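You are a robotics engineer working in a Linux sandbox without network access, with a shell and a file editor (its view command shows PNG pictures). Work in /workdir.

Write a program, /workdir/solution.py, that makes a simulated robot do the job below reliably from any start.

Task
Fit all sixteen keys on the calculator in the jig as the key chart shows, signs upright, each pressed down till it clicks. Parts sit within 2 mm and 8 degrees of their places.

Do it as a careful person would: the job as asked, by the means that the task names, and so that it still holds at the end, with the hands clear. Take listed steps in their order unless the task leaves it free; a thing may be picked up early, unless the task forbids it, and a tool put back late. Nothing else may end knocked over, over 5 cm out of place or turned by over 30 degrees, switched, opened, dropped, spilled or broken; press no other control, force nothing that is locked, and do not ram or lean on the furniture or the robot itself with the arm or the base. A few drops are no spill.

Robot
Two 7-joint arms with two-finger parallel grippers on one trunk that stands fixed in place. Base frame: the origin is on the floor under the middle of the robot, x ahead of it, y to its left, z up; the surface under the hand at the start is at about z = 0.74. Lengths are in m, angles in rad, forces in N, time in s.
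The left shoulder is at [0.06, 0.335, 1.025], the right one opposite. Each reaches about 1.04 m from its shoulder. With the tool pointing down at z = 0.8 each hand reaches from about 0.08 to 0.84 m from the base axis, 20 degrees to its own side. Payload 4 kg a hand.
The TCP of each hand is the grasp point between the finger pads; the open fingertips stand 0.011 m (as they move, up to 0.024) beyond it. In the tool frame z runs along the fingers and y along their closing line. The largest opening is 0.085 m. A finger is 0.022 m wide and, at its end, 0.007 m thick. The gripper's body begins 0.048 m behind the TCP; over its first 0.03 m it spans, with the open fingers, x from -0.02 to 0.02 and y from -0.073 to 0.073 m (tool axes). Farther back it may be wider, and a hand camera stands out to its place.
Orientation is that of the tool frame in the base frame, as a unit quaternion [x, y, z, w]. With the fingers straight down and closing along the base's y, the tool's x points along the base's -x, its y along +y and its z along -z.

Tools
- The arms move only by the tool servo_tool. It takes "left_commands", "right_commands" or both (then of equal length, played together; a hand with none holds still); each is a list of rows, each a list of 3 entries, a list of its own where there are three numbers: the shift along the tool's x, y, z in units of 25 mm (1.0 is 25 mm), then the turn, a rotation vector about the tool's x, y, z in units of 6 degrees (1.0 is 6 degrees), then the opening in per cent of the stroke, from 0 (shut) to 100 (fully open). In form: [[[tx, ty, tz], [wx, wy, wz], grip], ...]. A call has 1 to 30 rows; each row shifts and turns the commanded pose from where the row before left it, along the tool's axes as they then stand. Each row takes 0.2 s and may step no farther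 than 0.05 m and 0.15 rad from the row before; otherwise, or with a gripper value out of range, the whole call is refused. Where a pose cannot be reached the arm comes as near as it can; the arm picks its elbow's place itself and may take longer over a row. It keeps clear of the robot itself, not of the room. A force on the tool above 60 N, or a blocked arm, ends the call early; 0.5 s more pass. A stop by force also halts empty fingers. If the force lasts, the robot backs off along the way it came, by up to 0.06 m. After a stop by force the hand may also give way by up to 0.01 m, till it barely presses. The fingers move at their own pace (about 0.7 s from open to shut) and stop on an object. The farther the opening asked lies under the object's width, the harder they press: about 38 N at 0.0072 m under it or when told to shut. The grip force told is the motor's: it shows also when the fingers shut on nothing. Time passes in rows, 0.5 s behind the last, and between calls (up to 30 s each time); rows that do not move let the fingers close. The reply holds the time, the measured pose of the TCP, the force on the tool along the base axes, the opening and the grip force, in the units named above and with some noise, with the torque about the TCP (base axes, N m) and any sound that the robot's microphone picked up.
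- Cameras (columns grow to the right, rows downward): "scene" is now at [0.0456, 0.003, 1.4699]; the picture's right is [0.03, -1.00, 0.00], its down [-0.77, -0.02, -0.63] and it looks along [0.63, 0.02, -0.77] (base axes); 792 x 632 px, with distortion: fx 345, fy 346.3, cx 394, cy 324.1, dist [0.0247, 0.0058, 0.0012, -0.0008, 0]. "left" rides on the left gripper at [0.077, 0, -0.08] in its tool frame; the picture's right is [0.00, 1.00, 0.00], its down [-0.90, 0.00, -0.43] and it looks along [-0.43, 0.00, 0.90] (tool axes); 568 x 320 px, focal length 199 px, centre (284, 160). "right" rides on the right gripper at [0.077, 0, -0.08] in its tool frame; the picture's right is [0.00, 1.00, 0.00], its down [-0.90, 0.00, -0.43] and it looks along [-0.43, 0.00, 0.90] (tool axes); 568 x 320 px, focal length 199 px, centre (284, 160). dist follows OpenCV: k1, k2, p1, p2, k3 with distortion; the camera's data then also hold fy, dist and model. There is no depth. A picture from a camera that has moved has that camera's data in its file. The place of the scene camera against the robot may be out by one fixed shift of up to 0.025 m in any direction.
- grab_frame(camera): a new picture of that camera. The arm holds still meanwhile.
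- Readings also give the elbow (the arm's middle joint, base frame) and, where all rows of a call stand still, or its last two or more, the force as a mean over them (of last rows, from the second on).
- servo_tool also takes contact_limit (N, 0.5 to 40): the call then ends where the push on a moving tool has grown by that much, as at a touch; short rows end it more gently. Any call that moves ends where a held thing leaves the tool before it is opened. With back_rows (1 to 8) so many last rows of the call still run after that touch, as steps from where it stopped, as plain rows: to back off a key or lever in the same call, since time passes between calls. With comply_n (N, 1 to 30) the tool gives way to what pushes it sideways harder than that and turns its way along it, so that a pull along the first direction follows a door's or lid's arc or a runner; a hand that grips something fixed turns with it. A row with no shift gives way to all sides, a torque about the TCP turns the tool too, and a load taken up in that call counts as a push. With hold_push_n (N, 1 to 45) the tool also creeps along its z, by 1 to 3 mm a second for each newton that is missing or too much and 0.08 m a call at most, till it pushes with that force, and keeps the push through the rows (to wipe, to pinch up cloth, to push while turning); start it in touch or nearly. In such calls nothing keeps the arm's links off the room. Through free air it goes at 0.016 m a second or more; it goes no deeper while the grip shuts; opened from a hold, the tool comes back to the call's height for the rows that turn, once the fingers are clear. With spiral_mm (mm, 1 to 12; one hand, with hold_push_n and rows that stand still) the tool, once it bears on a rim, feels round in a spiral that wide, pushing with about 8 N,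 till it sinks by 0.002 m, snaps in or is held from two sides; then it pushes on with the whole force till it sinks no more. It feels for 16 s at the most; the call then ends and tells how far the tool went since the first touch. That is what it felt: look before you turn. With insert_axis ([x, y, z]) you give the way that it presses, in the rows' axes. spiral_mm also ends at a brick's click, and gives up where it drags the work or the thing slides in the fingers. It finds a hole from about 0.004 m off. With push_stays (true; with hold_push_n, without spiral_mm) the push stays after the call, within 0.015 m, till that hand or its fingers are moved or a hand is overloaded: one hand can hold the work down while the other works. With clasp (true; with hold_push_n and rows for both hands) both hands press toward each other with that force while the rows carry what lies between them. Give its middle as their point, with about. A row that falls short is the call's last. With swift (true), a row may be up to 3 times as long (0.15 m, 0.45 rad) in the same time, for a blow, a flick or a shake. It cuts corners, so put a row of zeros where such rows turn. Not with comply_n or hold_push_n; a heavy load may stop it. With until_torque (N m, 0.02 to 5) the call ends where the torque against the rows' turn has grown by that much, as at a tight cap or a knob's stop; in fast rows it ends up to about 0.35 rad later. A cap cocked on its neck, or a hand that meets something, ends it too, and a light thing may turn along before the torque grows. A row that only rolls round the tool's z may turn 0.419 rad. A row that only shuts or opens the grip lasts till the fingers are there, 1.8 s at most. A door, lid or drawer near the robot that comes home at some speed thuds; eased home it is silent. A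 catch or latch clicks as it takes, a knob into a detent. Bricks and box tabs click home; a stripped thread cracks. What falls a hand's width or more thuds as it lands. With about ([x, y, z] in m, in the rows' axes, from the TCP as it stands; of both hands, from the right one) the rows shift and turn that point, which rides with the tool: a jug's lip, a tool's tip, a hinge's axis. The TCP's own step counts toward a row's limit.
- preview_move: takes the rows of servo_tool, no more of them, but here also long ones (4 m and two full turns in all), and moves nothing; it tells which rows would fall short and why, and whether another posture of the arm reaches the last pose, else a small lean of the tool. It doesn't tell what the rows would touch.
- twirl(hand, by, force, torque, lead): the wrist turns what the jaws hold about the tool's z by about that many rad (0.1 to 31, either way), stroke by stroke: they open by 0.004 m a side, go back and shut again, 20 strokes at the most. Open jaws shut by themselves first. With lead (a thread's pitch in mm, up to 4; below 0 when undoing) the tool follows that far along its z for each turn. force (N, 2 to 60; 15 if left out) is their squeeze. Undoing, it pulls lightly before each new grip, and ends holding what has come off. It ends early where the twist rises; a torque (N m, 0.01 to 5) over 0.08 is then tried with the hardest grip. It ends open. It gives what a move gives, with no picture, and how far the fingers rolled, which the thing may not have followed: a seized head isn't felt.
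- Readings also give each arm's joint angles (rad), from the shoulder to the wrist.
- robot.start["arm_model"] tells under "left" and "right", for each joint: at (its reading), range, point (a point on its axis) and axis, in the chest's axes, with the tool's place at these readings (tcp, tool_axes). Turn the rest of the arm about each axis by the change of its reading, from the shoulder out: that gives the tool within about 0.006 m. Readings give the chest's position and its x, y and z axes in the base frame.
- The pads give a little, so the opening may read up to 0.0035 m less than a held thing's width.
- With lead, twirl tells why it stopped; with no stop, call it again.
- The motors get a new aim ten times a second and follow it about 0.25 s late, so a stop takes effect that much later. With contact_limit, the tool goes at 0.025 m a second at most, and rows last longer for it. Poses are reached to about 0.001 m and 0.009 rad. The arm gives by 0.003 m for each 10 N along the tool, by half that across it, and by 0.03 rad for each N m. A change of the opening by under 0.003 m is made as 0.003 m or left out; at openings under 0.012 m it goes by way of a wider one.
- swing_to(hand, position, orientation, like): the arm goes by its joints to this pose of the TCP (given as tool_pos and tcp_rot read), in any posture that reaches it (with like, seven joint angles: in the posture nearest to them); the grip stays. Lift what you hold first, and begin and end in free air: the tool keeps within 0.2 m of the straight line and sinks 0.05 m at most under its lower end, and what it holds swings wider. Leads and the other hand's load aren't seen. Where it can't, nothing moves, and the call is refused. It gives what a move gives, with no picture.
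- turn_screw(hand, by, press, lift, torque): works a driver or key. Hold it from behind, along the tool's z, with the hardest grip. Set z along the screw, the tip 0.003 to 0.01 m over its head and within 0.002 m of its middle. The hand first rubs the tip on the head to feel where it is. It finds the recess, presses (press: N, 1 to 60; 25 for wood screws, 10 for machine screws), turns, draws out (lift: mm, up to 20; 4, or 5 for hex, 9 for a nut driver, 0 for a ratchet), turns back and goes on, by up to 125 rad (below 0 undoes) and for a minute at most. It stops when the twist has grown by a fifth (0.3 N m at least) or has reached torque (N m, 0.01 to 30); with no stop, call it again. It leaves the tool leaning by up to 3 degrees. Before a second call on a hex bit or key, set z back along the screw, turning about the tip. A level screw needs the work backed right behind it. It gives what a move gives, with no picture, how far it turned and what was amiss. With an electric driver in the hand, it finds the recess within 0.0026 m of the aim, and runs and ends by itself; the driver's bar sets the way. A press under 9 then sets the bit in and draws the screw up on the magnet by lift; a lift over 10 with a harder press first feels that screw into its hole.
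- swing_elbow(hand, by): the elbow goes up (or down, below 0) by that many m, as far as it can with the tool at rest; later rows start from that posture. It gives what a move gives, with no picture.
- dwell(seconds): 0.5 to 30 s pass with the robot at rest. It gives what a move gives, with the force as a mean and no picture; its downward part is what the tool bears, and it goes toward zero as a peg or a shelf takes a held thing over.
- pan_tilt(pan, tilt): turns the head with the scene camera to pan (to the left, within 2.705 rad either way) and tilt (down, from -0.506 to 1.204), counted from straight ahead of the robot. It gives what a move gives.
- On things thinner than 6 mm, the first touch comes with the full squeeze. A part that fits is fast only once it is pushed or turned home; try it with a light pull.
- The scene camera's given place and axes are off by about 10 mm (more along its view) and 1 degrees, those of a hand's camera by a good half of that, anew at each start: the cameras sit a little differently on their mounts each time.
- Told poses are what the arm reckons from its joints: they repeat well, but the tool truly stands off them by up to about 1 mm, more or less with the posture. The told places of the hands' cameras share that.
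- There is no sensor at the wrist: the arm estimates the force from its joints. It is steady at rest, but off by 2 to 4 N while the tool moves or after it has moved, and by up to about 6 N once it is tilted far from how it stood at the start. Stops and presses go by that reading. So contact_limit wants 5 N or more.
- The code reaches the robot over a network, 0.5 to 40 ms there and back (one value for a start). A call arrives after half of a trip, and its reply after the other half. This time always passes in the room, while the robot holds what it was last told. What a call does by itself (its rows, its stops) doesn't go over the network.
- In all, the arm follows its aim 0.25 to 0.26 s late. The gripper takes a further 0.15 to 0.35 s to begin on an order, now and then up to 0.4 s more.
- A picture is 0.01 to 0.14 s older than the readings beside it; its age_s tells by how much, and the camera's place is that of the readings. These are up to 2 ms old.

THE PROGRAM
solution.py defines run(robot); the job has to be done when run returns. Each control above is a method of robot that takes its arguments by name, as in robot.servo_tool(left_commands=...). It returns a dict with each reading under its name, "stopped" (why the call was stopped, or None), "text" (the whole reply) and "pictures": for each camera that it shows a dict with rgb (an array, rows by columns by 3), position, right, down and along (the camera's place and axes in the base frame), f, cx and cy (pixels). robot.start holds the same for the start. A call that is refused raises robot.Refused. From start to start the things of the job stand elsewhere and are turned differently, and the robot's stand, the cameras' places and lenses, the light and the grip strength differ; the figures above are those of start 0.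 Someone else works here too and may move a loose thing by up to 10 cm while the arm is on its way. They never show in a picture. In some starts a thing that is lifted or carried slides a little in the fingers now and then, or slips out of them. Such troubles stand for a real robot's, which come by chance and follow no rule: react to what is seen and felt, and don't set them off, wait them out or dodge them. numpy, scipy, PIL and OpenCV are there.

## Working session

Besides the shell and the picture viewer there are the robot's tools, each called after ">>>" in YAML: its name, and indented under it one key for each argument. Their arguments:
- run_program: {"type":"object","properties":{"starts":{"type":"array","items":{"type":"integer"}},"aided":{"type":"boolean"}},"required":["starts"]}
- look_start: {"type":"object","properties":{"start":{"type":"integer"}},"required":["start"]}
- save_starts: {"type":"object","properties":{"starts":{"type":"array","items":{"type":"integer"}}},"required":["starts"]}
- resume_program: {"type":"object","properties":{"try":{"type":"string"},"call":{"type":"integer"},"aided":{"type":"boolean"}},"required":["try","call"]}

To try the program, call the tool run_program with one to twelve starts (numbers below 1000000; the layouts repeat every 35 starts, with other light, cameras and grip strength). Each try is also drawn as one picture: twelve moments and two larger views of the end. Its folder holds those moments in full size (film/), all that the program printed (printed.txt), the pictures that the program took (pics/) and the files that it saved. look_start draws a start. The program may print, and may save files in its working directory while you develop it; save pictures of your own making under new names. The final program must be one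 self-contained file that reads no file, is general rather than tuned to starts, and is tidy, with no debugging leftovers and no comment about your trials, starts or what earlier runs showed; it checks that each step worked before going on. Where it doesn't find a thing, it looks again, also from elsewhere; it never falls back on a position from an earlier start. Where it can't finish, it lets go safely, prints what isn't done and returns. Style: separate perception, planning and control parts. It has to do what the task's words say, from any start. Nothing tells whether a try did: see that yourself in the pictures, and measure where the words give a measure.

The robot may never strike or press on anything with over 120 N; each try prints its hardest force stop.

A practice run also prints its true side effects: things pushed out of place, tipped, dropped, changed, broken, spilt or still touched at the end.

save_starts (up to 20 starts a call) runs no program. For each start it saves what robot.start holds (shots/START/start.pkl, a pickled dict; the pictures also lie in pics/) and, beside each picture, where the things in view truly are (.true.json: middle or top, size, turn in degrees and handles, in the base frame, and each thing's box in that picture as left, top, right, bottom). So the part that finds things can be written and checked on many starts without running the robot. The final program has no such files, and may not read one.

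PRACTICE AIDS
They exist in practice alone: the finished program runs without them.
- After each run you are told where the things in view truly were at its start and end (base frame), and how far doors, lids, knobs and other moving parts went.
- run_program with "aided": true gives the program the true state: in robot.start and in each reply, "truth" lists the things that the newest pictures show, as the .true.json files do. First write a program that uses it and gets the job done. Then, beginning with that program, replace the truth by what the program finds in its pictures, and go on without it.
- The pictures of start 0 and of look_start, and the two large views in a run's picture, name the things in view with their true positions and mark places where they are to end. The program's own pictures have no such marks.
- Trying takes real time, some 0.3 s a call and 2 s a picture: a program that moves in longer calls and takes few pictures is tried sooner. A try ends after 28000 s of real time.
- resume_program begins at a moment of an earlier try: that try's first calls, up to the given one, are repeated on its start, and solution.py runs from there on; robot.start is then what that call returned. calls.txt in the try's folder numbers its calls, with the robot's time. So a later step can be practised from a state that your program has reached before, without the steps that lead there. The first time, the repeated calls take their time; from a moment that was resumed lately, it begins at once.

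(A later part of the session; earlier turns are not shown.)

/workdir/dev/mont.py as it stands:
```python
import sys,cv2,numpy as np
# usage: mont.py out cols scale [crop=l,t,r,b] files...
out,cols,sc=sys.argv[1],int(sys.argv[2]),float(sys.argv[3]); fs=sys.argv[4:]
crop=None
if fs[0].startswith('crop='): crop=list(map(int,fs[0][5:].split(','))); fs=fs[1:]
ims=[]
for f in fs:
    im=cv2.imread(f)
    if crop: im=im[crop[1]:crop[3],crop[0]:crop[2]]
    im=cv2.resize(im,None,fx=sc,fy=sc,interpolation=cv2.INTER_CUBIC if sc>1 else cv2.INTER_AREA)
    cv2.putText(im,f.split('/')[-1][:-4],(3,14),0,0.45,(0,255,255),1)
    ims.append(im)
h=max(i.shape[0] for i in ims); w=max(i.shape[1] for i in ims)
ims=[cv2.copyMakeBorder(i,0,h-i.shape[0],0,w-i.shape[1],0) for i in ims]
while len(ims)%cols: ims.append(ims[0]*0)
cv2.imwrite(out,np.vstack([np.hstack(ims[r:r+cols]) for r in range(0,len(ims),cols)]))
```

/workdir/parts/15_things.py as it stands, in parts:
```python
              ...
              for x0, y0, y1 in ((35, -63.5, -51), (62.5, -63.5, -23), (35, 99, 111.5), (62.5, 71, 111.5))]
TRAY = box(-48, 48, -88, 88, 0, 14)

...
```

View /workdir/v/a.png

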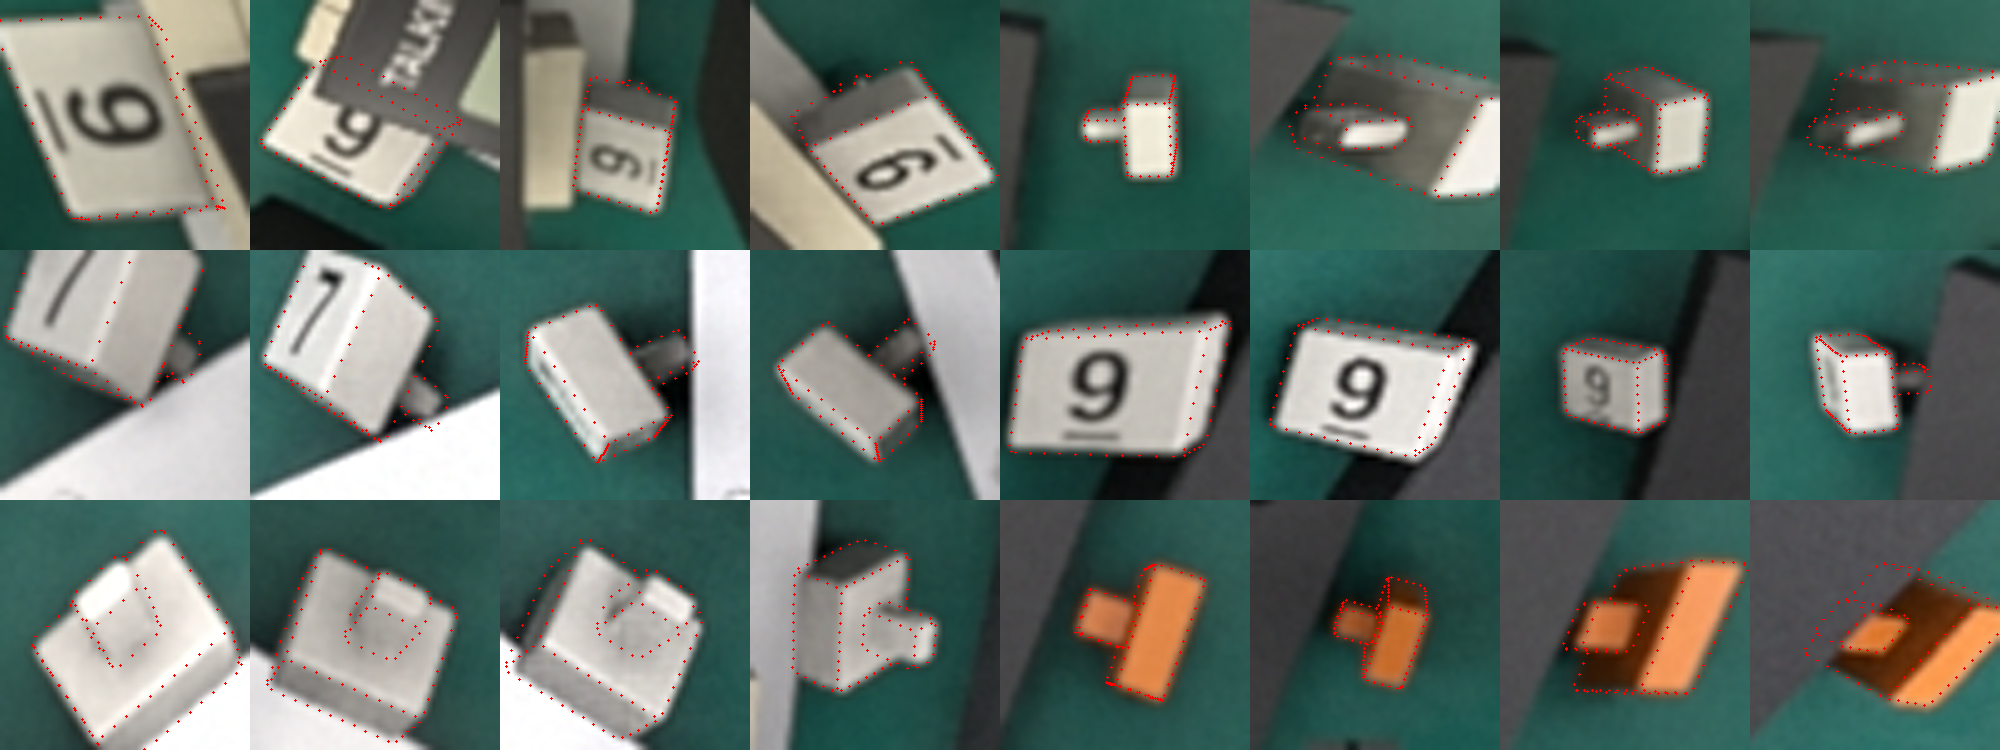

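```bash
cd /workdir && sed -i 's/TRAY = box(-48, 48, -88, 88, 0, 14)/TRAY = box(-50, 50, -90, 90, 0, 14.5)/' parts/15_things.py && cat dev/t4.py dev/t5.py | head -40; ls runs/007_start12/pics/*.png runs/008_start12/pics/*.png | tr '\n' ' '; tail -c 1500 runs/008_start12/printed.txt;  python3 dev/mont.py v/a.png 4 2.2 crop=184,110,384,270 $(ls runs/007_start12/pics/*left.png | tail -8)
```

```text
exec(open('dev/t2.py').read().split("for free in")[0].replace("    print(tag,Rt.T","    (tag,Rt.T"))
def full(y): return np.r_[y[:8],0.766-0.00077,y[8],.022,.027,199.1,0]
s=least_squares(lambda y:res(full(y)),np.r_[x[:8],0],x_scale='jac'); y=full(s.x); print(y*1000,np.sqrt(np.mean(s.fun**2)))
pickle.dump(y,open('dev/cal12.pkl','wb'))
def ortho(p,z,xr,yr,res):
    a,b=np.meshgrid(np.arange(xr[1],xr[0],-res),np.arange(yr[1],yr[0],-res),indexing='ij')
    X=np.stack([a,b,0*a+z-0.026],-1)@Rot.from_euler('z',y[9]).as_matrix().T+y[6:9]
    uv=proj(p,y,X).astype(np.float32)
    im=cv2.remap(p['rgb'][...,::-1].copy(),uv[...,0],uv[...,1],cv2.INTER_CUBIC)
    for k in range(-30,30):
        r=int(round((xr[1]-k*.01)/res)); c=int(round((yr[1]-k*.01)/res))
        if 0<=r<im.shape[0]: im[r,::6]=(0,0,255); cv2.putText(im,str(k*10),(0,r),0,.35,(0,255,255))
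        if 0<=c<im.shape[1]: im[::6,c]=(0,0,255); cv2.putText(im,str(k*10),(c,10),0,.33,(0,255,255))
    return im
if __name__=='__main__':
    cv2.imwrite('v/a.png',np.hstack([ortho(V[5],z,(-.08,.125),(-.09,.09),0.0003) for z in [0.026,0.006,0.021]]))
    cv2.imwrite('v/b.png',np.hstack([ortho(V[i],z,(-.08,.125),(-.09,.09),0.0003) for i,z in [(4,0.021),(0,0.034),(4,0.034)]]))
exec(''.join(open(f'parts/{n}.py').read() for n in ['00_head','10_geometry','40_reach']))
import pickle
np.set_printoptions(precision=3,suppress=True,linewidth=200)
print(CAMERA_MOUNT.rot.T,[fingertip(g) for g in (0,.017,.022,.04,.085)])
s=pickle.load(open('shots/0/start.pkl','rb'))
def fk(h,q):
    m=s['arm_model'][h]; T=Pose()
    for a,p,d in zip(m['axis'],m['point'],np.array(q)-m['at']):
        R=turn(unit(np.array(a)),d); T=T@Pose(R,p-R@p)
    return (T@Pose(np.array(m['tool_axes']).T,m['tcp'])).raised(1.025)
for h in HANDS:
    for P in [Pose(tool_rot(1.0),(.6,0,.8)),Pose(tool_rot(4.0,(0.7,0,0)),(.45,0,.78)),Pose(tool_rot(2.0,(0,-.3,0)),(.8,0,.78))]:
        q=posture(h,P); F=fk(h,q.joints); print(h,np.array(q.joints),q.feasible,F.pos-P.pos,F.angle_to(P), yaw_and_lean(P.rot))
runs/007_start12/pics/000_left.png runs/007_start12/pics/000_right.png runs/007_start12/pics/000_scene.png runs/007_start12/pics/068_left.png runs/007_start12/pics/070_left.png runs/007_start12/pics/072_left.png runs/007_start12/pics/075_left.png runs/007_start12/pics/078_left.png runs/007_start12/pics/093_left.png runs/007_start12/pics/096_left.png runs/007_start12/pics/098_left.png runs/007_start12/pics/118_left.png runs/008_start12/pics/000_left.png runs/008_start12/pics/000_right.png runs/008_start12/pics/000_scene.png runs/008_start12/pics/080_left.png runs/008_start12/pics/084_left.png runs/008_start12/pics/087_left.png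 .1] F [-1.4, -0.4, 10.0] 0.022 
left t 77.6 [659.9  91.4 805.3] err [-2.  -1.2  0.8] [-0.1  0.5 -0.1] F [-3.8, -0.7, 3.1] 0.022 
left t 94.5 [658.9  99.5 804.9] err [-3.   6.9  0.4] [ 0.  -1.4  0. ] F [1.6, -2.0, 3.0] 0.022 
t: 94.5
left_tool_pos: [0.6589, 0.0995, 0.8049]
left_tcp_rot: [0.0, 1.0, 0.0, 0.012]
left_force: [1.6, -2.0, 3.0]
left_mean force: [-0.49, -0.11, 7.76]
left_ft_torque: [0.16, 0.06, -0.17]
left_finger_gap: 0.022
left_finger_force: 38.9
left_joint angles: [0.166, 1.056, -0.508, 1.021, 0.494, 1.148, 2.501]
left_elbow: [0.4209, 0.276, 1.2349]
right_tool_pos: [0.3997, -0.399, 1.0503]
right_tcp_rot: [0.0, 1.0, 0.0, 0.001]
right_force: [0.7, -0.5, -0.5]
right_mean force: [0.44, -0.63, -0.05]
right_ft_torque: [0.04, 0.27, 0.3]
right_finger_gap: 0.0853
right_finger_force: 0.0
right_joint angles: [-1.152, 0.271, -1.185, 1.712, 0.257, 1.333, 3.06]
right_elbow: [0.0949, -0.4309, 1.432]
left joints allow a turn about the tool's z of: [0.698, -6.283]
the left tool went since the first touch: [-0.0009, 0.0081, -0.0002]
chest position: [0.0, -0.0001, 1.0246]
chest axes: [[1.0, 0.0, 0.0], [0.0, 1.0, 0.0], [0.0, 0.0, 1.0]]
head pan, tilt: [0.131, 0.883]
left t 96.9 [658.8 100.  805.1] err [-0.1  0.5  0.2] [0.1 0.1 0. ] F [0.5, -0.5, 0.0] 0.0338 
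left t 97.6 [657.2 100.4 832.6] err [-1.7  0.9 -2.3] [0.1 0.1 0. ] F [0.6, -0.3, 1.1] 0.0335 
{'name': 'four key', 'centre': [0.659, 0.1, 0.778], 'size': [0.022, 0.017, 0.02], 'yaw': -90.0, 'tilt': 2, 'foot_top_z': [0.768, 0.789]}
```

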